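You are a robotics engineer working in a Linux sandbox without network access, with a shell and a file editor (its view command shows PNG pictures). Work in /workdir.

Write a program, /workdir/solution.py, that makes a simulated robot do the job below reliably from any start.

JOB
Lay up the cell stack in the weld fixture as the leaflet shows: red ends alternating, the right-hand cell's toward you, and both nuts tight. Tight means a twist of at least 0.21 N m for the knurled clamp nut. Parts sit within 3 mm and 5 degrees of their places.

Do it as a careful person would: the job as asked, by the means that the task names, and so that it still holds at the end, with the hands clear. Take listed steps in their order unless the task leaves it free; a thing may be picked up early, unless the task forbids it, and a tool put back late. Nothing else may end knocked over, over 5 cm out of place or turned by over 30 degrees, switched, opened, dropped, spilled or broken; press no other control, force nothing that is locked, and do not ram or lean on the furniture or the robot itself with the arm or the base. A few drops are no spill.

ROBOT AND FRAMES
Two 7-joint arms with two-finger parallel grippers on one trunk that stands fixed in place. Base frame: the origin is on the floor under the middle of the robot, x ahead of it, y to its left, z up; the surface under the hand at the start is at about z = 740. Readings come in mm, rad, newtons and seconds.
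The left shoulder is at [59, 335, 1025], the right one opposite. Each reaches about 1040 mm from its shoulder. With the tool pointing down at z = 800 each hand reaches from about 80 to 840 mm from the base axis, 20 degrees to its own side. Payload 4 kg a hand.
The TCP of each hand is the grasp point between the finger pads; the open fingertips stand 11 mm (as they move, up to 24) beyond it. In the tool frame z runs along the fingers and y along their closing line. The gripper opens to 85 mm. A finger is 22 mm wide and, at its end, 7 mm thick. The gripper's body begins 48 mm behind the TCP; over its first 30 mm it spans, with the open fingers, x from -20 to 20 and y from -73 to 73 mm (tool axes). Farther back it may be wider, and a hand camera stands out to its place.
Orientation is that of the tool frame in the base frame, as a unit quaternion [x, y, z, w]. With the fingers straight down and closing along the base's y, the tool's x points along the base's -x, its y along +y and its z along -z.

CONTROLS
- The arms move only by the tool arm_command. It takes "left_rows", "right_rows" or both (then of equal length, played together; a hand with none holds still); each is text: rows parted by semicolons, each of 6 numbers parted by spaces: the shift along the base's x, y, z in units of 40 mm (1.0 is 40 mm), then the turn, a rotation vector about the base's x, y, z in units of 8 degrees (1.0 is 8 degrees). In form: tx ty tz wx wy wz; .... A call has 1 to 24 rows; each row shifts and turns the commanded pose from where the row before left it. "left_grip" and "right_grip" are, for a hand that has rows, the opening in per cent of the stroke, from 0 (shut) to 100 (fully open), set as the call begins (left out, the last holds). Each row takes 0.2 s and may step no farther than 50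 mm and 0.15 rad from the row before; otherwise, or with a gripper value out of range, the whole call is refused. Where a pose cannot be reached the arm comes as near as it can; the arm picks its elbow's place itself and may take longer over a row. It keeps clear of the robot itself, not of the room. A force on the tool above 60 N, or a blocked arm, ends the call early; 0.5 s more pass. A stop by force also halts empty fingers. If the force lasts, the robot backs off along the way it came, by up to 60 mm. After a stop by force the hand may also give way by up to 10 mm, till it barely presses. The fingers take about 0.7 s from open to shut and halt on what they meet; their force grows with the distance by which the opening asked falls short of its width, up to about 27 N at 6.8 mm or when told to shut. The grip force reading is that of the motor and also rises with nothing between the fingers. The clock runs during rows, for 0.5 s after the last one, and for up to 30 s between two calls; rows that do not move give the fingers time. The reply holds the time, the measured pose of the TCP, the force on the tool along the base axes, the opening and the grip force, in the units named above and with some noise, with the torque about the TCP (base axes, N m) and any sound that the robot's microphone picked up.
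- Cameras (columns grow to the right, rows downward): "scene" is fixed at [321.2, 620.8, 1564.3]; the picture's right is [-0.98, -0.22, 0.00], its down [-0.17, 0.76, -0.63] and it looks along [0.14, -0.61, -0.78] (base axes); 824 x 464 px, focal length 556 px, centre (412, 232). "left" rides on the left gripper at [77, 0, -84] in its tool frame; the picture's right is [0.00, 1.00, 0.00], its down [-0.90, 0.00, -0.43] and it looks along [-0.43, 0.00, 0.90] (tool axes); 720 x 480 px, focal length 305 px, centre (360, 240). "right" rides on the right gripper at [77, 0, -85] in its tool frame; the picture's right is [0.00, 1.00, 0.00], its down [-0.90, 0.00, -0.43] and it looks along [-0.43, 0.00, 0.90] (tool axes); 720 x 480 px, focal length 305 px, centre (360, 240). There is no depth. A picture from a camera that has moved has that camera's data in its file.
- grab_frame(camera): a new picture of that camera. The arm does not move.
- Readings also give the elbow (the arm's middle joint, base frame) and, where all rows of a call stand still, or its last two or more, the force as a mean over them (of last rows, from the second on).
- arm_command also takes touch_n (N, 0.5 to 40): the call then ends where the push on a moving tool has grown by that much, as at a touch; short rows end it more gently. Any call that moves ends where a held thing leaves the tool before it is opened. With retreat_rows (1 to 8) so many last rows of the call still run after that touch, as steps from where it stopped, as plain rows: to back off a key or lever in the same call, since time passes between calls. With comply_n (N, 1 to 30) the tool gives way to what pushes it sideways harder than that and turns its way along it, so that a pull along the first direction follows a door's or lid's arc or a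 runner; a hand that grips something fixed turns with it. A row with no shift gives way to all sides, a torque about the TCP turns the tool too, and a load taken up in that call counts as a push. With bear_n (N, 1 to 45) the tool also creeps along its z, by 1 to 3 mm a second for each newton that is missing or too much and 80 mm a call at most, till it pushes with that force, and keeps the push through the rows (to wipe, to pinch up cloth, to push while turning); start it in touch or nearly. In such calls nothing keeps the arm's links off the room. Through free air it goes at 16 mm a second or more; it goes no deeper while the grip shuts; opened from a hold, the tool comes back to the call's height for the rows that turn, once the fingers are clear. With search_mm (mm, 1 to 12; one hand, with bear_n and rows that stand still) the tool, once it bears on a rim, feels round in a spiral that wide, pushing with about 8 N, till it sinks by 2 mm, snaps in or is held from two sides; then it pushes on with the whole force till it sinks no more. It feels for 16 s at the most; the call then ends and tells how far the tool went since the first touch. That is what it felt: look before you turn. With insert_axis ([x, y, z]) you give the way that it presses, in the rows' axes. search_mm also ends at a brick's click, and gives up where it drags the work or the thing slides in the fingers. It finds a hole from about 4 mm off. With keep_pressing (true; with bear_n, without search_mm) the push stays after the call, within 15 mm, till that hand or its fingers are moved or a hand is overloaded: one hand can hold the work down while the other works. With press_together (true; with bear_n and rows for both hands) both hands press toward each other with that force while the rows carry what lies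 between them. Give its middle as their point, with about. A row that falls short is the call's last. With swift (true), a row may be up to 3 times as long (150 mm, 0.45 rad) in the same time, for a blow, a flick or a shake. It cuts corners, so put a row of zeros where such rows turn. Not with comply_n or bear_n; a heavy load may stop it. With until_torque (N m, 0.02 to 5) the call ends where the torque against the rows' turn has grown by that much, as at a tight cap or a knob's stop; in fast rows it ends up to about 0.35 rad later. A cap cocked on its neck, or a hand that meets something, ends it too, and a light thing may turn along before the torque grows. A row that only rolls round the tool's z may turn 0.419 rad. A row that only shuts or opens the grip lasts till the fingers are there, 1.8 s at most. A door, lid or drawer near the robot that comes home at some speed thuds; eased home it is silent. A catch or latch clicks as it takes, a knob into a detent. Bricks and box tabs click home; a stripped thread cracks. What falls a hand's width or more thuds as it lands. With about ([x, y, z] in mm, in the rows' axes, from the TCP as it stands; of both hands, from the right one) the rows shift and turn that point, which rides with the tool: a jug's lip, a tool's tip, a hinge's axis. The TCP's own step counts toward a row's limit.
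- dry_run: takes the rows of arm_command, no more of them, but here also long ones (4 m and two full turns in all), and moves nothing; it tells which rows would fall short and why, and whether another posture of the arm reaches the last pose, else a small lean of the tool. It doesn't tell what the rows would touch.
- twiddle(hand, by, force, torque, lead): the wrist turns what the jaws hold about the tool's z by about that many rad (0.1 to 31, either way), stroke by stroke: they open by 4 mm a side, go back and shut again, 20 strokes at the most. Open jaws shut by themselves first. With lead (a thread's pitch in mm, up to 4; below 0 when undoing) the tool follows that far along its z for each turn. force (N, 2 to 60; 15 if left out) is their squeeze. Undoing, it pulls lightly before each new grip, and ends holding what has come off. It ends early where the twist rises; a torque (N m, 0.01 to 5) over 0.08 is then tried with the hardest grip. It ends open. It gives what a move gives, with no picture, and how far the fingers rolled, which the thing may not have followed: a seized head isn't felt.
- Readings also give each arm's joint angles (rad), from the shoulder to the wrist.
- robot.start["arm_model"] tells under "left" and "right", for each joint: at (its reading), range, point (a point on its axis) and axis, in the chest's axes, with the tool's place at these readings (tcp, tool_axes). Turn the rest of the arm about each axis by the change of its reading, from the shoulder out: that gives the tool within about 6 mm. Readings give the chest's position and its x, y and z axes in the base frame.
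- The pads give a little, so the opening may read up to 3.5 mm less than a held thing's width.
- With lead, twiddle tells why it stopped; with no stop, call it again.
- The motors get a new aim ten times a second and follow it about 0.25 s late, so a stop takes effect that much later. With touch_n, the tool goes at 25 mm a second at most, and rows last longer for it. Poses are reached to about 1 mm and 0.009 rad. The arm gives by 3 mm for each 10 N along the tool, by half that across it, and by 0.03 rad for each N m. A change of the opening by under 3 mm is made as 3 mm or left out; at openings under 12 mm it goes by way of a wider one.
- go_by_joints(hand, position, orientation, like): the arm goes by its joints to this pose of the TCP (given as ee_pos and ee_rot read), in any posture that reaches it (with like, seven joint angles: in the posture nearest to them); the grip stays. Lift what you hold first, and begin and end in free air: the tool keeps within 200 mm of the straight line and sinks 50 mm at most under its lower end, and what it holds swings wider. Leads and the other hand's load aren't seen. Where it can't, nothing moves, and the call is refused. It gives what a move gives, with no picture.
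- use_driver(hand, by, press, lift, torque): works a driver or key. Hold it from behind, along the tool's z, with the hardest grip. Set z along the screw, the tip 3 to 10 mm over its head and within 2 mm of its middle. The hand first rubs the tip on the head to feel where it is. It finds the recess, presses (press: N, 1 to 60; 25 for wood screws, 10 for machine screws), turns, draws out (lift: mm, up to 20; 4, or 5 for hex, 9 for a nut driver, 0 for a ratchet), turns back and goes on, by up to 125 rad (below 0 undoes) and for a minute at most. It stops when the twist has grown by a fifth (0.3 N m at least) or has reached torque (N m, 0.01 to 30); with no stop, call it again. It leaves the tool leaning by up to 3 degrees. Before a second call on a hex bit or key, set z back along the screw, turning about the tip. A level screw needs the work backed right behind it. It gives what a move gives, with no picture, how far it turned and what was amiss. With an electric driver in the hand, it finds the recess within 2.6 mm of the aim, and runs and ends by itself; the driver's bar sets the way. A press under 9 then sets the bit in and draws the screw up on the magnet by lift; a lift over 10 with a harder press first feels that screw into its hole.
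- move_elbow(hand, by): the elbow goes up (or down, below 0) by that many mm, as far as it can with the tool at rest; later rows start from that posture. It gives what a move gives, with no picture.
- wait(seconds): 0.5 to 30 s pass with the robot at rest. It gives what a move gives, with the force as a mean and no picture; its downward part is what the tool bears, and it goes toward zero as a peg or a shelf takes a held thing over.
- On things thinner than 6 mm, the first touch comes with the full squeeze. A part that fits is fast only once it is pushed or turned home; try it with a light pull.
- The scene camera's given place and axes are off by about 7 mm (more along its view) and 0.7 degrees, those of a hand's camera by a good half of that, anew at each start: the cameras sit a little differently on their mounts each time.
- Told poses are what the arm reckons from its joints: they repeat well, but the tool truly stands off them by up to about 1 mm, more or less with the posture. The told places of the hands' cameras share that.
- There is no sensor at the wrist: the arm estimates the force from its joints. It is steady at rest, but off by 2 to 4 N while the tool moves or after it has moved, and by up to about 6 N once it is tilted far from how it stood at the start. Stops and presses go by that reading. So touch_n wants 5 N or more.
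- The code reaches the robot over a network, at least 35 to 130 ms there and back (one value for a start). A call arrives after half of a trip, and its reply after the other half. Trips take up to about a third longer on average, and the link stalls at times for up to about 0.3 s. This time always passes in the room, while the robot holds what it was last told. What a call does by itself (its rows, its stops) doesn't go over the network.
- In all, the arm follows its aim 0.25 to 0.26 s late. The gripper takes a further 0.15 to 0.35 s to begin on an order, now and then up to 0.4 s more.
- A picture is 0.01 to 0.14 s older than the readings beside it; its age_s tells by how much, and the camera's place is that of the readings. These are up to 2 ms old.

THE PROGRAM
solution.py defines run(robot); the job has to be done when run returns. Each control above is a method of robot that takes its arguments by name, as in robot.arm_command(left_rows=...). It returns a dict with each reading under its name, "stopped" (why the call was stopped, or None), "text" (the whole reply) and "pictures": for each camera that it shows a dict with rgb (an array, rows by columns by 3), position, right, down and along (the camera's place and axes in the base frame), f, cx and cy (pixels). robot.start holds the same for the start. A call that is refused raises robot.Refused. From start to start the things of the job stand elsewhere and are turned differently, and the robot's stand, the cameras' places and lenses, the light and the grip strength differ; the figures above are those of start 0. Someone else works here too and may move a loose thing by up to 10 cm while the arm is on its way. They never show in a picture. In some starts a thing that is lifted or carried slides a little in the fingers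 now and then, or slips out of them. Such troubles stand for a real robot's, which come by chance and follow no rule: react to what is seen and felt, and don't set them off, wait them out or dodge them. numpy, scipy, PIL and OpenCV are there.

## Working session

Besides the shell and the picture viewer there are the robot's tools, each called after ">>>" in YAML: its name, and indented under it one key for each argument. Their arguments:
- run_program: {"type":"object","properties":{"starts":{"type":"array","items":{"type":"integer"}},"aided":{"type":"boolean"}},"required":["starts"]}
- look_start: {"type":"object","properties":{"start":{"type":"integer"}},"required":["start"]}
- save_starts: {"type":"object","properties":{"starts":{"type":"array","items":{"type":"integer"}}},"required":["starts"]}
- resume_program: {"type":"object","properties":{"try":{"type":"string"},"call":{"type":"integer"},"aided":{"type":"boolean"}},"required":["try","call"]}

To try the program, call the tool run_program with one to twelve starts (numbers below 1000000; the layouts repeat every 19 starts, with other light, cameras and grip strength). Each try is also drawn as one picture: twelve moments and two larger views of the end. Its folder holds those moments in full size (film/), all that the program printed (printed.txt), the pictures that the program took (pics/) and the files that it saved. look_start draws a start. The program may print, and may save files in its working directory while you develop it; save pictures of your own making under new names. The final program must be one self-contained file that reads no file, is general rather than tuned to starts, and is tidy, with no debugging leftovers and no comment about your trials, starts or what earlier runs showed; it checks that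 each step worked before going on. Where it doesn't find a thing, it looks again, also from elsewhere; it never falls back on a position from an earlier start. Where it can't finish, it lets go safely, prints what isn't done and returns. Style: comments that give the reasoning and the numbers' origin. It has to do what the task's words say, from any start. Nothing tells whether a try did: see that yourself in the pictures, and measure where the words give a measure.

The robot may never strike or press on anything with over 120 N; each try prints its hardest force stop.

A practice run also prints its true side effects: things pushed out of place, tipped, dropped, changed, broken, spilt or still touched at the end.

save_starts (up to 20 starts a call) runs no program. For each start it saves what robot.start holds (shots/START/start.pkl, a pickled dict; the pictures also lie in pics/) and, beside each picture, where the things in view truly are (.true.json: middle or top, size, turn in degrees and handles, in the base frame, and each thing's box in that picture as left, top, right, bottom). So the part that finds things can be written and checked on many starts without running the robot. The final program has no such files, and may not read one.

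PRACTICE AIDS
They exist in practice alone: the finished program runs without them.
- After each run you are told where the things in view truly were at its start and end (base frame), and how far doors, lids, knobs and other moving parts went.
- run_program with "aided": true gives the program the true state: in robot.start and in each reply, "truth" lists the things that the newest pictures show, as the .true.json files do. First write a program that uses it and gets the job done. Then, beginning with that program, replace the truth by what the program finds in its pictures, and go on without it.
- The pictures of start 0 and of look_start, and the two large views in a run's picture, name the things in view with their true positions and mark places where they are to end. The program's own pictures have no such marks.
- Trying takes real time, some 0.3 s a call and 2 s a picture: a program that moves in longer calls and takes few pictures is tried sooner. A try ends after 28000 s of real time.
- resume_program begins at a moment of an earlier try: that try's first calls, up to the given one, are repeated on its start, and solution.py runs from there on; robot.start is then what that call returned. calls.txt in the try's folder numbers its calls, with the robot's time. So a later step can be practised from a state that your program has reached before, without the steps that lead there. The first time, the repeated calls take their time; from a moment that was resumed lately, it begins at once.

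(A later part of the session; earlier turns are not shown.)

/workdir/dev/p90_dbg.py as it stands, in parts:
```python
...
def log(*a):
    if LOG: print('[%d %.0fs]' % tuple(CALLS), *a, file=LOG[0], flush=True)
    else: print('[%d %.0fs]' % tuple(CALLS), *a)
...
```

>>> run_program:
  starts: [0,9,14,15,16,17]
  aided: true

```text
start 0: the program ran to its end; ended at 1461 s after 683 calls; force stops 0; side effects: none; picture: runs/023_start0/film.png
truly, at the start (base frame, mm): prismatic cell middle [632.0, 242.0, 793.0], turned -90.0 degrees; prismatic cell middle [632.0, 184.0, 793.0], turned -90.0 degrees; prismatic cell middle [632.0, 126.0, 793.0], turned -90.0 degrees; prismatic cell middle [632.0, 68.0, 793.0], turned -90.0 degrees; pressure plate middle [642.0, -295.0, 788.0], turned -90.0 degrees; pressure plate middle [642.0, -455.0, 788.0], turned -90.0 degrees; insulating separator middle [642.0, -334.0, 786.0], turned -90.0 degrees; insulating separator middle [642.0, -376.0, 786.0], turned -90.0 degrees; insulating separator middle [642.0, -414.0, 786.0], turned -90.0 degrees; busbar carrier middle [460.0, -378.0, 753.0], turned -84.0 degrees; bridge busbar middle [610.0, 348.0, 750.0], turned 39.0 degrees; bridge busbar middle [417.0, 140.0, 750.0], turned -61.0 degrees; bridge busbar middle [411.0, 274.0, 750.0], turned -160.0 degrees; black pole lug middle [503.0, 74.0, 751.0], turned 20.0 degrees; red pole lug middle [395.0, 17.0, 751.0], turned -57.0 degrees; knurled clamp nut middle [446.0, -43.0, 748.0], turned -20.0 degrees
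truly, at the end (base frame, mm): prismatic cell middle [602.0, 79.0, 853.0], turned -180.0 degrees; prismatic cell middle [632.0, 184.0, 793.0], turned -90.0 degrees; prismatic cell middle [632.0, 126.0, 793.0], turned -90.0 degrees; prismatic cell middle [632.0, 68.0, 793.0], turned -90.0 degrees; pressure plate middle [596.0, -52.0, 796.0], turned -90.0 degrees; pressure plate middle [597.0, -178.0, 796.0], turned -90.0 degrees; insulating separator middle [597.0, -115.0, 794.0], turned -90.0 degrees; insulating separator middle [598.0, -145.0, 794.0], turned -90.0 degrees; insulating separator middle [597.0, -85.0, 794.0], turned -90.0 degrees; busbar carrier middle [455.0, -379.0, 753.0], turned -83.0 degrees; bridge busbar middle [610.0, 348.0, 750.0], turned 39.0 degrees; bridge busbar middle [417.0, 140.0, 750.0], turned -61.0 degrees; bridge busbar middle [411.0, 274.0, 750.0], turned -160.0 degrees; black pole lug middle [503.0, 74.0, 751.0], turned 20.0 degrees; red pole lug middle [395.0, 17.0, 751.0], turned -57.0 degrees; knurled clamp nut middle [446.0, -43.0, 748.0], turned -20.0 degrees
Trouble: the separator slipped out of the fingers
Trouble: the middle separator did not go in
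Trouble: the middle separator did not go in
Trouble: the pressure plate slipped out of the fingers
Trouble: the cell slipped out of the fingers
Trouble: the left arm fell short of its aim
Trouble: the left arm fell short of its aim
Trouble: the left arm fell short of its aim
Trouble: the left arm fell short of its aim
Trouble: the left arm fell short of its aim
Trouble: the left arm fell short of its aim
Trouble: the left arm fell short of its aim
Trouble: the left arm fell short of its aim
Trouble: the left arm fell short of its aim
Trouble: the left arm fell short of its aim
Trouble: the left arm fell short of its aim
Trouble: the left arm fell short of its aim
Giving up: a step could not be finished
Not in place: cell 3 from the right, cell 1 from the right, cell 2 from the right, cell 4 from the right, carrier, left nut, right nut, far left bridge, far right bridge, near bridge, black lug, red lug

start 9: the program ran to its end; ended at 788 s after 210 calls; force stops 0; side effects: none; picture: runs/023_start9/film.png
truly, at the start (base frame, mm): prismatic cell middle [664.0, 457.0, 753.0], turned 122.0 degrees; prismatic cell middle [632.0, 284.0, 793.0], turned -90.0 degrees; prismatic cell middle [632.0, 226.0, 793.0], turned -90.0 degrees; prismatic cell middle [675.0, 118.0, 787.0], turned -90.0 degrees; pressure plate middle [642.0, -195.0, 788.0], turned -90.0 degrees; pressure plate middle [642.0, -355.0, 788.0], turned -90.0 degrees; insulating separator middle [642.0, -234.0, 786.0], turned -90.0 degrees; insulating separator middle [642.0, -276.0, 786.0], turned -90.0 degrees; insulating separator middle [642.0, -314.0, 786.0], turned -90.0 degrees; busbar carrier middle [461.0, -317.0, 753.0], turned -93.0 degrees; bridge busbar middle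 [426.0, 340.0, 750.0], turned -16.0 degrees; bridge busbar middle [420.0, 119.0, 750.0], turned 86.0 degrees; bridge busbar middle [396.0, 4.0, 750.0], turned 94.0 degrees; black pole lug middle [438.0, 214.0, 751.0], turned 68.0 degrees; red pole lug middle [424.0, -150.0, 751.0], turned 91.0 degrees; knurled clamp nut middle [483.0, -58.0, 748.0], turned 60.0 degrees
truly, at the end (base frame, mm): prismatic cell middle [664.0, 457.0, 753.0], turned 122.0 degrees; prismatic cell middle [632.0, 284.0, 793.0], turned -90.0 degrees; prismatic cell middle [632.0, 226.0, 793.0], turned -90.0 degrees; prismatic cell middle [675.0, 118.0, 787.0], turned -90.0 degrees; pressure plate middle [598.0, 49.0, 796.0], turned -90.0 degrees; pressure plate middle [642.0, -355.0, 788.0], turned -90.0 degrees; insulating separator middle [613.0, -42.0, 776.0], turned -158.0 degrees; insulating separator middle [642.0, -276.0, 786.0], turned -90.0 degrees; insulating separator middle [642.0, -314.0, 786.0], turned -90.0 degrees; busbar carrier middle [461.0, -317.0, 753.0], turned -93.0 degrees; bridge busbar middle [426.0, 340.0, 750.0], turned -16.0 degrees; bridge busbar middle [420.0, 119.0, 750.0], turned 86.0 degrees; bridge busbar middle [396.0, 4.0, 750.0], turned 94.0 degrees; black pole lug middle [438.0, 214.0, 751.0], turned 68.0 degrees; red pole lug middle [424.0, -150.0, 751.0], turned 91.0 degrees; knurled clamp nut middle [483.0, -58.0, 748.0], turned 60.0 degrees
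Trouble: the separator slipped out of the fingers
Trouble: the pressure plate slipped out of the fingers
Trouble: the separator could not be taken as it lay
Trouble: the separator could not be taken as it lay
Trouble: the separator could not be taken as it lay
Trouble: the separator could not be taken as it lay
Trouble: the separator could not be taken as it lay
Trouble: the separator could not be taken as it lay
Trouble: the separator could not be taken as it lay
Trouble: the separator could not be taken as it lay
Trouble: the separator could not be taken as it lay
Trouble: the separator could not be taken as it lay
Trouble: the separator could not be taken as it lay
Giving up: a step could not be finished
Not in place: middle separator, left separator, right separator, right plate, cell 3 from the right, cell 1 from the right, cell 2 from the right, cell 4 from the right, carrier, left nut, right nut, far left bridge, far right bridge, near bridge, black lug, red lug

start 14: the program ran to its end; ended at 884 s after 490 calls; force stops 0; side effects: none; picture: runs/023_start14/film.png
truly, at the start (base frame, mm): prismatic cell middle [394.0, 267.0, 787.0], turned -91.0 degrees; prismatic cell middle [582.0, 234.0, 793.0], turned -90.0 degrees; prismatic cell middle [582.0, 176.0, 793.0], turned -90.0 degrees; prismatic cell middle [582.0, 118.0, 793.0], turned -90.0 degrees; pressure plate middle [592.0, -245.0, 788.0], turned -90.0 degrees; pressure plate middle [592.0, -405.0, 788.0], turned -90.0 degrees; insulating separator middle [592.0, -284.0, 786.0], turned -90.0 degrees; insulating separator middle [592.0, -326.0, 786.0], turned -90.0 degrees; insulating separator middle [592.0, -364.0, 786.0], turned -90.0 degrees; busbar carrier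 middle [416.0, -391.0, 753.0], turned -91.0 degrees; bridge busbar middle [348.0, 70.0, 750.0], turned -126.0 degrees; bridge busbar middle [702.0, 383.0, 750.0], turned 176.0 degrees; bridge busbar middle [419.0, 119.0, 750.0], turned 35.0 degrees; black pole lug middle [424.0, 215.0, 751.0], turned -22.0 degrees; red pole lug middle [404.0, -9.0, 751.0], turned -177.0 degrees; knurled clamp nut middle [381.0, -84.0, 748.0], turned 112.0 degrees
truly, at the end (base frame, mm): prismatic cell middle [547.0, -111.0, 801.0], turned 90.0 degrees; prismatic cell middle [547.0, -19.0, 801.0], turned -90.0 degrees; prismatic cell middle [546.0, -80.0, 801.0], turned -90.0 degrees; prismatic cell middle [548.0, -49.0, 801.0], turned 90.0 degrees; pressure plate middle [546.0, -1.0, 796.0], turned -90.0 degrees; pressure plate middle [548.0, -128.0, 796.0], turned -90.0 degrees; insulating separator middle [547.0, -35.0, 794.0], turned -90.0 degrees; insulating separator middle [548.0, -65.0, 794.0], turned -90.0 degrees; insulating separator middle [547.0, -95.0, 794.0], turned -90.0 degrees; busbar carrier middle [416.0, -391.0, 753.0], turned -91.0 degrees; bridge busbar middle [342.0, 67.0, 750.0], turned -126.0 degrees; bridge busbar middle [702.0, 383.0, 750.0], turned 176.0 degrees; bridge busbar middle [386.0, 100.0, 750.0], turned 31.0 degrees; black pole lug middle [356.0, 250.0, 751.0], turned -7.0 degrees; knurled clamp nut middle [381.0, -193.0, 748.0], turned -175.0 degrees
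Trouble: the separator slipped out of the fingers
Trouble: the separator slipped out of the fingers
Trouble: the pressure plate slipped out of the fingers
Trouble: the cell slipped out of the fingers
Not in place: carrier, left nut, right nut, far left bridge, far right bridge, near bridge, black lug, red lug

start 15: the program ran to its end; ended at 822 s after 205 calls; force stops 0; side effects: none; picture: runs/023_start15/film.png
truly, at the start (base frame, mm): prismatic cell middle [510.0, 474.0, 791.0], turned -15.0 degrees; prismatic cell middle [482.0, 334.0, 793.0], turned -90.0 degrees; prismatic cell middle [482.0, 276.0, 793.0], turned -90.0 degrees; prismatic cell middle [482.0, 218.0, 793.0], turned -90.0 degrees; pressure plate middle [492.0, -145.0, 788.0], turned -90.0 degrees; pressure plate middle [492.0, -305.0, 788.0], turned -90.0 degrees; insulating separator middle [492.0, -184.0, 786.0], turned -90.0 degrees; insulating separator middle [492.0, -226.0, 786.0], turned -90.0 degrees; insulating separator middle [492.0, -264.0, 786.0], turned -90.0 degrees; busbar carrier middle [312.0, -161.0, 753.0], turned 94.0 degrees; bridge busbar middle [332.0, 370.0, 750.0], turned -1.0 degrees; bridge busbar middle [274.0, 140.0, 750.0], turned 134.0 degrees; bridge busbar middle [291.0, 248.0, 750.0], turned 113.0 degrees; black pole lug middle [590.0, 94.0, 751.0], turned 86.0 degrees; red pole lug middle [359.0, 297.0, 751.0], turned -10.0 degrees; knurled clamp nut middle [326.0, 46.0, 748.0], turned -22.0 degrees
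truly, at the end (base frame, mm): prismatic cell middle [510.0, 474.0, 791.0], turned -15.0 degrees; prismatic cell middle [482.0, 334.0, 793.0], turned -90.0 degrees; prismatic cell middle [482.0, 276.0, 793.0], turned -90.0 degrees; prismatic cell middle [482.0, 218.0, 793.0], turned -90.0 degrees; pressure plate middle [447.0, -28.0, 796.0], turned -90.0 degrees; pressure plate middle [492.0, -305.0, 788.0], turned -90.0 degrees; insulating separator middle [492.0, -184.0, 786.0], turned -90.0 degrees; insulating separator middle [492.0, -226.0, 786.0], turned -90.0 degrees; insulating separator middle [468.0, 81.0, 777.0], turned 155.0 degrees; busbar carrier middle [312.0, -161.0, 753.0], turned 94.0 degrees; bridge busbar middle [332.0, 370.0, 750.0], turned -1.0 degrees; bridge busbar middle [274.0, 140.0, 750.0], turned 134.0 degrees; bridge busbar middle [291.0, 248.0, 750.0], turned 113.0 degrees; black pole lug middle [590.0, 94.0, 751.0], turned 86.0 degrees; red pole lug middle [359.0, 297.0, 751.0], turned -10.0 degrees; knurled clamp nut middle [326.0, 46.0, 748.0], turned -22.0 degrees
Trouble: the separator slipped out of the fingers
Trouble: the pressure plate slipped out of the fingers
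Trouble: the separator could not be taken as it lay
Trouble: the separator could not be taken as it lay
Trouble: the separator could not be taken as it lay
Trouble: the separator could not be taken as it lay
Trouble: the separator could not be taken as it lay
Trouble: the separator could not be taken as it lay
Trouble: the separator could not be taken as it lay
Trouble: the separator could not be taken as it lay
Trouble: the separator could not be taken as it lay
Trouble: the separator could not be taken as it lay
Trouble: the separator could not be taken as it lay
Giving up: a step could not be finished
Not in place: middle separator, left separator, right separator, left plate, cell 3 from the right, cell 1 from the right, cell 2 from the right, cell 4 from the right, carrier, left nut, right nut, far left bridge, far right bridge, near bridge, black lug, red lug

start 16: the program ran to its end; ended at 4242 s after 1465 calls; force stops 0; side effects: none; picture: runs/023_start16/film.png
truly, at the start (base frame, mm): prismatic cell middle [582.0, 292.0, 793.0], turned -90.0 degrees; prismatic cell middle [582.0, 234.0, 793.0], turned -90.0 degrees; prismatic cell middle [582.0, 176.0, 793.0], turned -90.0 degrees; prismatic cell middle [582.0, 118.0, 793.0], turned -90.0 degrees; pressure plate middle [592.0, -245.0, 788.0], turned -90.0 degrees; pressure plate middle [592.0, -405.0, 788.0], turned -90.0 degrees; insulating separator middle [592.0, -284.0, 786.0], turned -90.0 degrees; insulating separator middle [592.0, -326.0, 786.0], turned -90.0 degrees; insulating separator middle [592.0, -364.0, 786.0], turned -90.0 degrees; busbar carrier middle [403.0, -344.0, 753.0], turned -92.0 degrees; bridge busbar middle [677.0, 350.0, 750.0], turned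 119.0 degrees; bridge busbar middle [363.0, 132.0, 750.0], turned 75.0 degrees; bridge busbar middle [456.0, 319.0, 750.0], turned 104.0 degrees; black pole lug middle [707.0, -75.0, 751.0], turned 20.0 degrees; red pole lug middle [356.0, -153.0, 751.0], turned 103.0 degrees; knurled clamp nut middle [372.0, -29.0, 748.0], turned 78.0 degrees
truly, at the end (base frame, mm): prismatic cell middle [547.0, -111.0, 801.0], turned 90.0 degrees; prismatic cell middle [547.0, -80.0, 801.0], turned -90.0 degrees; prismatic cell middle [702.0, 403.0, 755.0], turned -92.0 degrees; pressure plate middle [548.0, -129.0, 796.0], turned -90.0 degrees; insulating separator middle [547.0, -96.0, 794.0], turned -90.0 degrees; busbar carrier middle [403.0, -344.0, 753.0], turned -92.0 degrees; bridge busbar middle [681.0, 456.0, 750.0], turned 83.0 degrees; bridge busbar middle [363.0, 132.0, 750.0], turned 75.0 degrees; black pole lug middle [707.0, -75.0, 751.0], turned 20.0 degrees; red pole lug middle [356.0, -153.0, 751.0], turned 103.0 degrees; knurled clamp nut middle [426.0, -166.0, 748.0], turned -152.0 degrees; coding peg middle [472.0, 615.0, 765.0], turned -90.0 degrees; hex key middle [572.0, 615.0, 796.0], turned 0.0 degrees; socket screw middle [507.0, 670.0, 761.0], turned -90.0 degrees
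Trouble: the separator slipped out of the fingers
Trouble: the pressure plate slipped out of the fingers
Trouble: the cell slipped out of the fingers
Trouble: the cell could not be taken as it lay
Trouble: the cell could not be taken as it lay
Trouble: no cell was found
Trouble: no cell was found
Trouble: no cell was found
Trouble: no cell was found
Trouble: no cell was found
Trouble: no cell was found
Trouble: no cell was found
Trouble: no cell was found
Trouble: no cell was found
Trouble: no cell was found
Giving up: a step could not be finished
Not in place: cell 4 from the right, carrier, left nut, right nut, far left bridge, far right bridge, near bridge, black lug, red lug

start 17: the program ran to its end; ended at 1678 s after 637 calls; force stops 0; side effects: none; picture: runs/023_start17/film.png
truly, at the start (base frame, mm): prismatic cell middle [426.0, 279.0, 787.0], turned -64.0 degrees; prismatic cell middle [482.0, 134.0, 793.0], turned -90.0 degrees; prismatic cell middle [482.0, 76.0, 793.0], turned -90.0 degrees; prismatic cell middle [482.0, 18.0, 793.0], turned -90.0 degrees; pressure plate middle [492.0, -345.0, 788.0], turned -90.0 degrees; pressure plate middle [492.0, -505.0, 788.0], turned -90.0 degrees; insulating separator middle [492.0, -384.0, 786.0], turned -90.0 degrees; insulating separator middle [492.0, -426.0, 786.0], turned -90.0 degrees; insulating separator middle [492.0, -464.0, 786.0], turned -90.0 degrees; busbar carrier middle [289.0, -408.0, 753.0], turned -91.0 degrees; bridge busbar middle [299.0, 175.0, 750.0], turned -67.0 degrees; bridge busbar middle [249.0, 58.0, 750.0], turned 82.0 degrees; bridge busbar middle [343.0, 17.0, 750.0], turned 66.0 degrees; black pole lug middle [616.0, 66.0, 751.0], turned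 14.0 degrees; red pole lug middle [599.0, -167.0, 751.0], turned 68.0 degrees; knurled clamp nut middle [287.0, -130.0, 748.0], turned -161.0 degrees
truly, at the end (base frame, mm): prismatic cell middle [446.0, -119.0, 801.0], turned -90.0 degrees; prismatic cell middle [448.0, -180.0, 801.0], turned -90.0 degrees; prismatic cell middle [448.0, -210.0, 801.0], turned 90.0 degrees; prismatic cell middle [447.0, -149.0, 801.0], turned 90.0 degrees; pressure plate middle [447.0, -229.0, 796.0], turned -90.0 degrees; pressure plate middle [447.0, -102.0, 796.0], turned -90.0 degrees; insulating separator middle [448.0, -195.0, 794.0], turned -90.0 degrees; insulating separator middle [448.0, -165.0, 794.0], turned 90.0 degrees; insulating separator middle [447.0, -134.0, 794.0], turned -90.0 degrees; busbar carrier middle [289.0, -408.0, 753.0], turned -91.0 degrees; bridge busbar middle [299.0, 175.0, 750.0], turned -67.0 degrees; bridge busbar middle [249.0, 58.0, 750.0], turned 82.0 degrees; bridge busbar middle [343.0, 17.0, 750.0], turned 66.0 degrees; black pole lug middle [616.0, 66.0, 751.0], turned 14.0 degrees; red pole lug middle [599.0, -167.0, 751.0], turned 68.0 degrees; knurled clamp nut middle [287.0, -130.0, 748.0], turned -161.0 degrees
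Trouble: the separator slipped out of the fingers
Trouble: the pressure plate slipped out of the fingers
Trouble: the fingers did not shut on the pressure plate as they should
Trouble: the pressure plate could not be taken as it lay
Trouble: the cell slipped out of the fingers
Not in place: carrier, left nut, right nut, far left bridge, far right bridge, near bridge, black lug, red lug
```

```bash
cd /workdir/runs; cat > /workdir/dev/lg.sh <<'E'
#!/bin/bash
# lg.sh run [from to] : the log without the routine lines
awk -v a=${2:-0} -v b=${3:-99999} '{n=substr($1,2)+0} n>=a && n<=b' /workdir/runs/$1/log.txt | grep -v "  held \|  anchor\|  in hand\|TRUTH g\|  new \| inspect\|calibrated\|] spot\| rack \|  hover\|  seated\|hemmed" | cut -c1-${W:-230}
E
chmod +x /workdir/dev/lg.sh; /workdir/dev/lg.sh 023_start0 0 560
```

```text
[38 96s] middle separator   right cost 1.2 place side [  0   0  80   0   0 180] w 3 depth 22.0 lean 12 (641.26 -376.57 744.83 | 0.57 -0.17 -0.00) -> (596.36 -114.68 754.00 | 0.00 0.00 0.00)
[46 109s]   gripped 3.3 22.1 [-0.7  1.5  0.5] (0.14 0.21 -1.24 | 0.02 0.03 0.18)
[49 113s] INJECT drop separator 0 12
[50 114s]    !! arm_command None ['heard: thud']
[51 115s] TROUBLE the separator slipped out of the fingers
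[59 138s]   sighting separator [ 621.05 -310.72  740.  ] 0.31 (582.80 -375.11 767.92 | -31.61 -16.32 -6.38) TRUTH (array([-9.62,  1.21, -3.62]), 35, -106.0)
[60 138s] middle separator RESCUE  right cost 2.2 place side [-32   0  80   0   0   0] w 3 depth 18.0 lean 0 (582.80 -375.11 767.92 | -31.61 -16.32 -6.38) -> (596.36 -114.68 754.00 | 0.00 0.00 0.00)
[65 175s]   way False (0.04 0.24 -0.01 | -0.23 0.18 0.30) [-1.4  1.5  1.9]
[66 176s]   gripped 3.0 22.4 [-1.5  1.5  1.9] (0.05 0.33 -0.06 | -0.24 0.15 0.19)
[69 179s]   TRUTH lifted off [-11.5    0.27  -0.51] tilt 35 mine 35.3
[78 189s]   fed True short 0 (0.77 0.12 44.25 | -0.07 0.02 -0.23) [-0.2  0.2 -1.3]
[78 189s]   CAUGHT
[89 201s]   fed True short 0 (1.16 0.00 43.09 | 0.01 -0.01 -0.37) [-0.6  0.6 -0.6]
[89 201s]   CAUGHT
[100 212s]   fed True short 0 (1.01 0.00 39.08 | 0.09 0.10 -0.29) [-0.1  0.6 -1. ]
[100 212s]   CAUGHT
[115 225s]   fed True short 0 (-0.90 0.00 37.88 | -0.03 0.23 0.28) [ 0.7  0.9 -0.8]
[115 225s]   CAUGHT
[126 236s]   fed True short 0 (0.83 0.20 35.32 | 0.08 -0.12 -0.29) [-0.7 -0.2 -1. ]
[126 236s]   CAUGHT
[137 247s]   fed True short 0 (-0.06 -0.29 33.56 | 0.06 0.42 -0.30) [ 0.7  0.9 -0.3]
[137 247s]   CAUGHT
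[139 249s] TROUBLE the middle separator did not go in
[145 260s]   set down (1.76 0.32 -0.06 | 0.18 -0.60 -0.32) [-1.9  0.7  4.8]
[148 263s] middle separator   right cost 1.2 place side [  0   0  80   0   0 180] w 3 depth 22.0 lean 12 (641.19 -375.23 745.00 | 0.00 0.00 -0.15) -> (596.36 -114.68 754.00 | 0.00 0.00 0.00)
[158 288s]   gripped 3.0 22.1 [-0.8  0.9  2.5] (0.40 -0.83 -0.17 | 0.00 -0.01 -0.12)
[169 301s]   fed True short 0 (0.92 0.74 26.20 | 0.32 -0.30 -0.06) [ 0.1 -0.4 -0.6]
[169 301s]   CAUGHT
[182 314s]   fed True short 0 (1.02 0.69 26.62 | 0.20 -0.19 -0.06) [0.  0.8 1.4]
[182 314s]   CAUGHT
[193 326s]   fed True short 0 (1.15 0.08 25.89 | 0.20 -0.09 -0.07) [ 3.2  0.9 -0.8]
[193 326s]   CAUGHT
[204 338s]   fed True short 0 (0.88 1.08 26.05 | 0.20 0.01 0.06) [-0.2  1.3  0.3]
[204 338s]   CAUGHT
[215 351s]   fed True short 0 (-0.71 0.39 27.10 | 0.08 0.33 0.07) [ 0.3 -0.1  1.2]
[215 351s]   CAUGHT
[230 366s]   fed True short 0 (1.63 0.26 27.69 | 0.16 -0.46 -0.30) [0.  0.4 1.2]
[230 366s]   CAUGHT
[232 368s] TROUBLE the middle separator did not go in
[238 378s]   set down (-0.56 0.82 7.20 | 0.25 0.50 0.09) [-1.2  0.9 -1.4]
[241 382s] middle separator   right cost 1.2 place side [  0   0  80   0   0 180] w 3 depth 22.0 lean 12 (641.29 -334.76 744.94 | -1.64 -0.17 0.02) -> (596.36 -114.68 754.00 | 0.00 0.00 0.00)
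[250 401s]   gripped 3.0 22.4 [-0.9  0.7  0.4] (0.30 -0.70 -0.03 | -0.06 0.13 -0.09)
[265 417s]   fed False short 0 (-0.21 0.47 -0.70 | 0.22 0.05 0.27) [-0.6  0.5  3.6]
[273 425s] left separator   right cost 2.5 place side [  0   0  80   0   0 180] w 3 depth 22.0 lean 12 (641.23 -415.27 744.43 | -1.95 -0.27 -0.12) -> (596.36 -84.35 754.00 | 0.00 0.00 0.00)
[281 437s]   gripped 3.0 21.7 [-0.5  1.1  1.5] (0.36 -0.41 -0.17 | -0.12 -0.05 -0.10)
[296 455s]   fed False short 0 (-0.04 -0.16 -1.20 | 0.21 0.05 -0.18) [-0.7 -0.8  2.8]
[304 464s] right separator   right cost 2.3 place side [  0   0  80   0   0 180] w 3 depth 22.0 lean 18 (635.89 -375.41 745.05 | -0.09 0.16 -0.68) -> (596.36 -145.01 754.00 | 0.00 0.00 0.00)
[306 468s]   FORGET separator (635.89 -375.41 745.05 | -0.09 0.16 -0.68) 0.294449920208658 0.27226976522315716
[307 468s] right separator   right cost 2.0 place side [  0   0  80   0   0 180] w 3 depth 22.0 lean 18 (626.21 -375.25 744.63 | 1.05 -0.01 -0.47) -> (596.36 -145.01 754.00 | 0.00 0.00 0.00)
[315 478s]   gripped 3.3 22.0 [-0.7  0.5  1.1] (-0.32 -0.43 -0.43 | 0.04 -0.03 0.26)
[328 493s]   fed False short 0 (-0.12 0.68 -1.23 | 0.24 0.24 -0.28) [-0.5 -0.3  3.2]
[336 501s] left plate   right cost 3.7 place side [ 0  0 84  0  0  0] w 8 depth 11.5 lean 24 (641.61 -295.47 745.02 | -0.46 -0.20 0.07) -> (596.36 -51.28 754.00 | 0.00 0.00 0.00)
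[345 517s]   gripped 8.1 26.7 [-1.  -0.1 -0.5] (0.35 -0.27 -0.11 | -0.17 -0.41 0.14)
[346 517s] INJECT drop pressure plate 3 6
[349 522s] TROUBLE the pressure plate slipped out of the fingers
[360 545s] left plate   right cost 4.0 place side [ 0  0 84  0  0  0] w 8 depth 11.5 lean 24 (641.37 -294.94 744.53 | -0.09 0.21 0.29) -> (596.36 -51.28 754.00 | 0.00 0.00 0.00)
[368 559s]   gripped 8.1 26.9 [-0.9  0.8 -0.2] (-0.16 0.27 -1.00 | -0.23 0.28 -0.13)
[379 573s]   fed False short 0 (0.03 0.17 -1.10 | -0.04 0.01 0.02) [-1.   0.6  4. ]
[387 581s] right plate   right cost 4.4 place side [  0   0  84   0   0 180] w 8 depth 11.5 lean 12 (641.28 -455.11 744.37 | -0.10 -0.12 0.01) -> (596.37 -178.08 754.00 | 0.00 0.00 0.00)
[396 597s]   gripped 8.1 26.9 [-1.1  0.   1.1] (0.17 -0.17 0.45 | 0.18 0.14 -0.06)
[409 612s]   fed False short 0 (-1.10 0.20 -0.75 | 0.24 0.31 -0.32) [-0.2 -0.2  1.9]
[440 657s] cell 3 from the right   left cost 1.6 place side [  0   0  91   0   0 180] w 26 depth 14.0 lean 12 (631.58 242.77 744.54 | -0.03 -0.18 0.01) -> (596.36 -99.51 754.00 | 0.00 0.00 -180.00)
[448 670s]   gripped 26.3 26.7 [ 0.1  1.1 -1.3] (0.10 -0.12 0.24 | -0.09 -0.02 -0.08)
[451 673s] INJECT drop cell 9 31
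[454 678s] TROUBLE the cell slipped out of the fingers
[463 696s]   FORGET cell (631.43 126.55 744.56 | 0.03 -0.09 -0.06) 0.3738233681134058 0.2593193612893591
[463 696s]   FORGET cell (631.60 69.11 744.91 | 0.37 -0.19 -0.01) 0.3872250856485448 0.2593193612893591
[463 696s]   sighting cell [617.51  98.89 740.  ] 0.13 (637.86 81.70 863.82 | -170.19 -0.23 94.22) TRUTH [([604.0, 78.0, 853.0], 86, -180.0), ([632.0, 184.0, 793.0], 0, -90.0), ([632.0, 126.0, 793.0], 0, -90.0), ([632.0, 68.0, 793
[472 748s]   sighting cell [631.46  68.81 740.  ] 0.1 (559.22 75.72 855.35 | 94.04 -0.12 94.15) TRUTH (array([-2.48, -1.15,  1.  ]), 86, -180.0)
[481 799s]   FORGET black pole lug (502.63 74.05 739.39 | -0.12 0.07 109.93) 0.39968203185578105 0.5993168076861928
[481 799s]   sighting cell [631.36 126.52 740.  ] 0.26 (649.63 82.66 850.08 | 87.23 0.01 -85.66) TRUTH (array([ 1.68, -1.07,  0.63]), 86, -180.0)
[490 850s]   sighting cell [604.31  79.22 740.  ] 0.13 (636.56 97.27 861.94 | -175.75 -0.46 94.33) TRUTH [([604.0, 78.0, 853.0], 86, -180.0), ([632.0, 184.0, 793.0], 0, -90.0), ([632.0, 126.0, 793.0], 0, -90.0), ([632.0, 68.0, 793
[514 925s]   FORGET black pole lug (502.52 74.12 739.97 | 0.03 0.00 111.01) 0.1457069553868716 0.25532416164393484
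[523 966s]   sighting cell [610.  92. 740.] 0.12 (637.84 81.61 864.03 | 164.65 0.84 -85.73) TRUTH [([604.0, 78.0, 853.0], 86, -180.0), ([632.0, 184.0, 793.0], 0, -90.0), ([632.0, 126.0, 793.0], 0, -90.0), ([632.0, 68.0, 793.0], 0,
[532 1018s]   sighting cell [630. -28. 740.] 0.1 (628.72 51.13 771.60 | -77.78 -4.68 -0.87) TRUTH [([604.0, 78.0, 853.0], 86, -180.0), ([632.0, 184.0, 793.0], 0, -90.0), ([632.0, 126.0, 793.0], 0, -90.0), ([632.0, 68.0, 793.0], 0,
[541 1069s]   FORGET black pole lug (502.44 73.68 739.47 | -0.03 0.04 110.45) 0.3532888431188942 0.25532416164393484
[541 1069s]   sighting cell [706. 164. 740.] 0.16 (638.48 65.39 857.79 | -155.47 0.21 -85.79) TRUTH [([604.0, 78.0, 853.0], 86, -180.0), ([632.0, 184.0, 793.0], 0, -90.0), ([632.0, 126.0, 793.0], 0, -90.0), ([632.0, 68.0, 793.0], 
[550 1120s]   sighting cell [657.31  66.93 740.  ] 0.14 (638.64 81.50 865.67 | 158.36 0.22 -85.77) TRUTH [([604.0, 78.0, 853.0], 86, -180.0), ([632.0, 184.0, 793.0], 0, -90.0), ([632.0, 126.0, 793.0], 0, -90.0), ([632.0, 68.0, 793
```

```bash
cd /workdir; ls; ls dev; wc -l dev/p*.py
```

```text
bak
dev
pics
runs
shots
solution.py
start0
v
base.py
build.py
cv.py
dimfit.py
dims.py
e1.py
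e2.py
e3.py
e4.py
e5.py
ed.py
fall.py
lg.sh
lib.py
lint.py
mkresume.py
mont.py
old_p20.txt
p10_core.py
p20_shape.py
p30_kinds.py
p40_view.py
p50_hand.py
p60_bench.py
p65_fallen.py
p70_plan.py
p80_job.py
p90_dbg.py
replay.py
resume_extra.py
t1.py
t10.py
t11.py
t12.py
t13.py
t14.py
t15.py
t2.py
t20.py
t21.py
t22.py
t23.py
t24.py
t25.py
t26.py
t27.py
t28.py
t29.py
t3.py
t30.py
t31.py
t32.py
t33.py
t34.py
t35.py
t36.py
t37.py
t4.py
t40.py
t41.py
t42.py
t43.py
t44.py
t45.py
t46.py
t47.py
t48.py
t5.py
t6.py
t7.py
t8.py
t9.py
tape.py
v0.py
v1.py
x_drop.py
    73 dev/p10_core.py
   208 dev/p20_shape.py
   257 dev/p30_kinds.py
   147 dev/p40_view.py
   186 dev/p50_hand.py
   265 dev/p60_bench.py
   139 dev/p65_fallen.py
   413 dev/p70_plan.py
   537 dev/p80_job.py
    83 dev/p90_dbg.py
  2308 total
```

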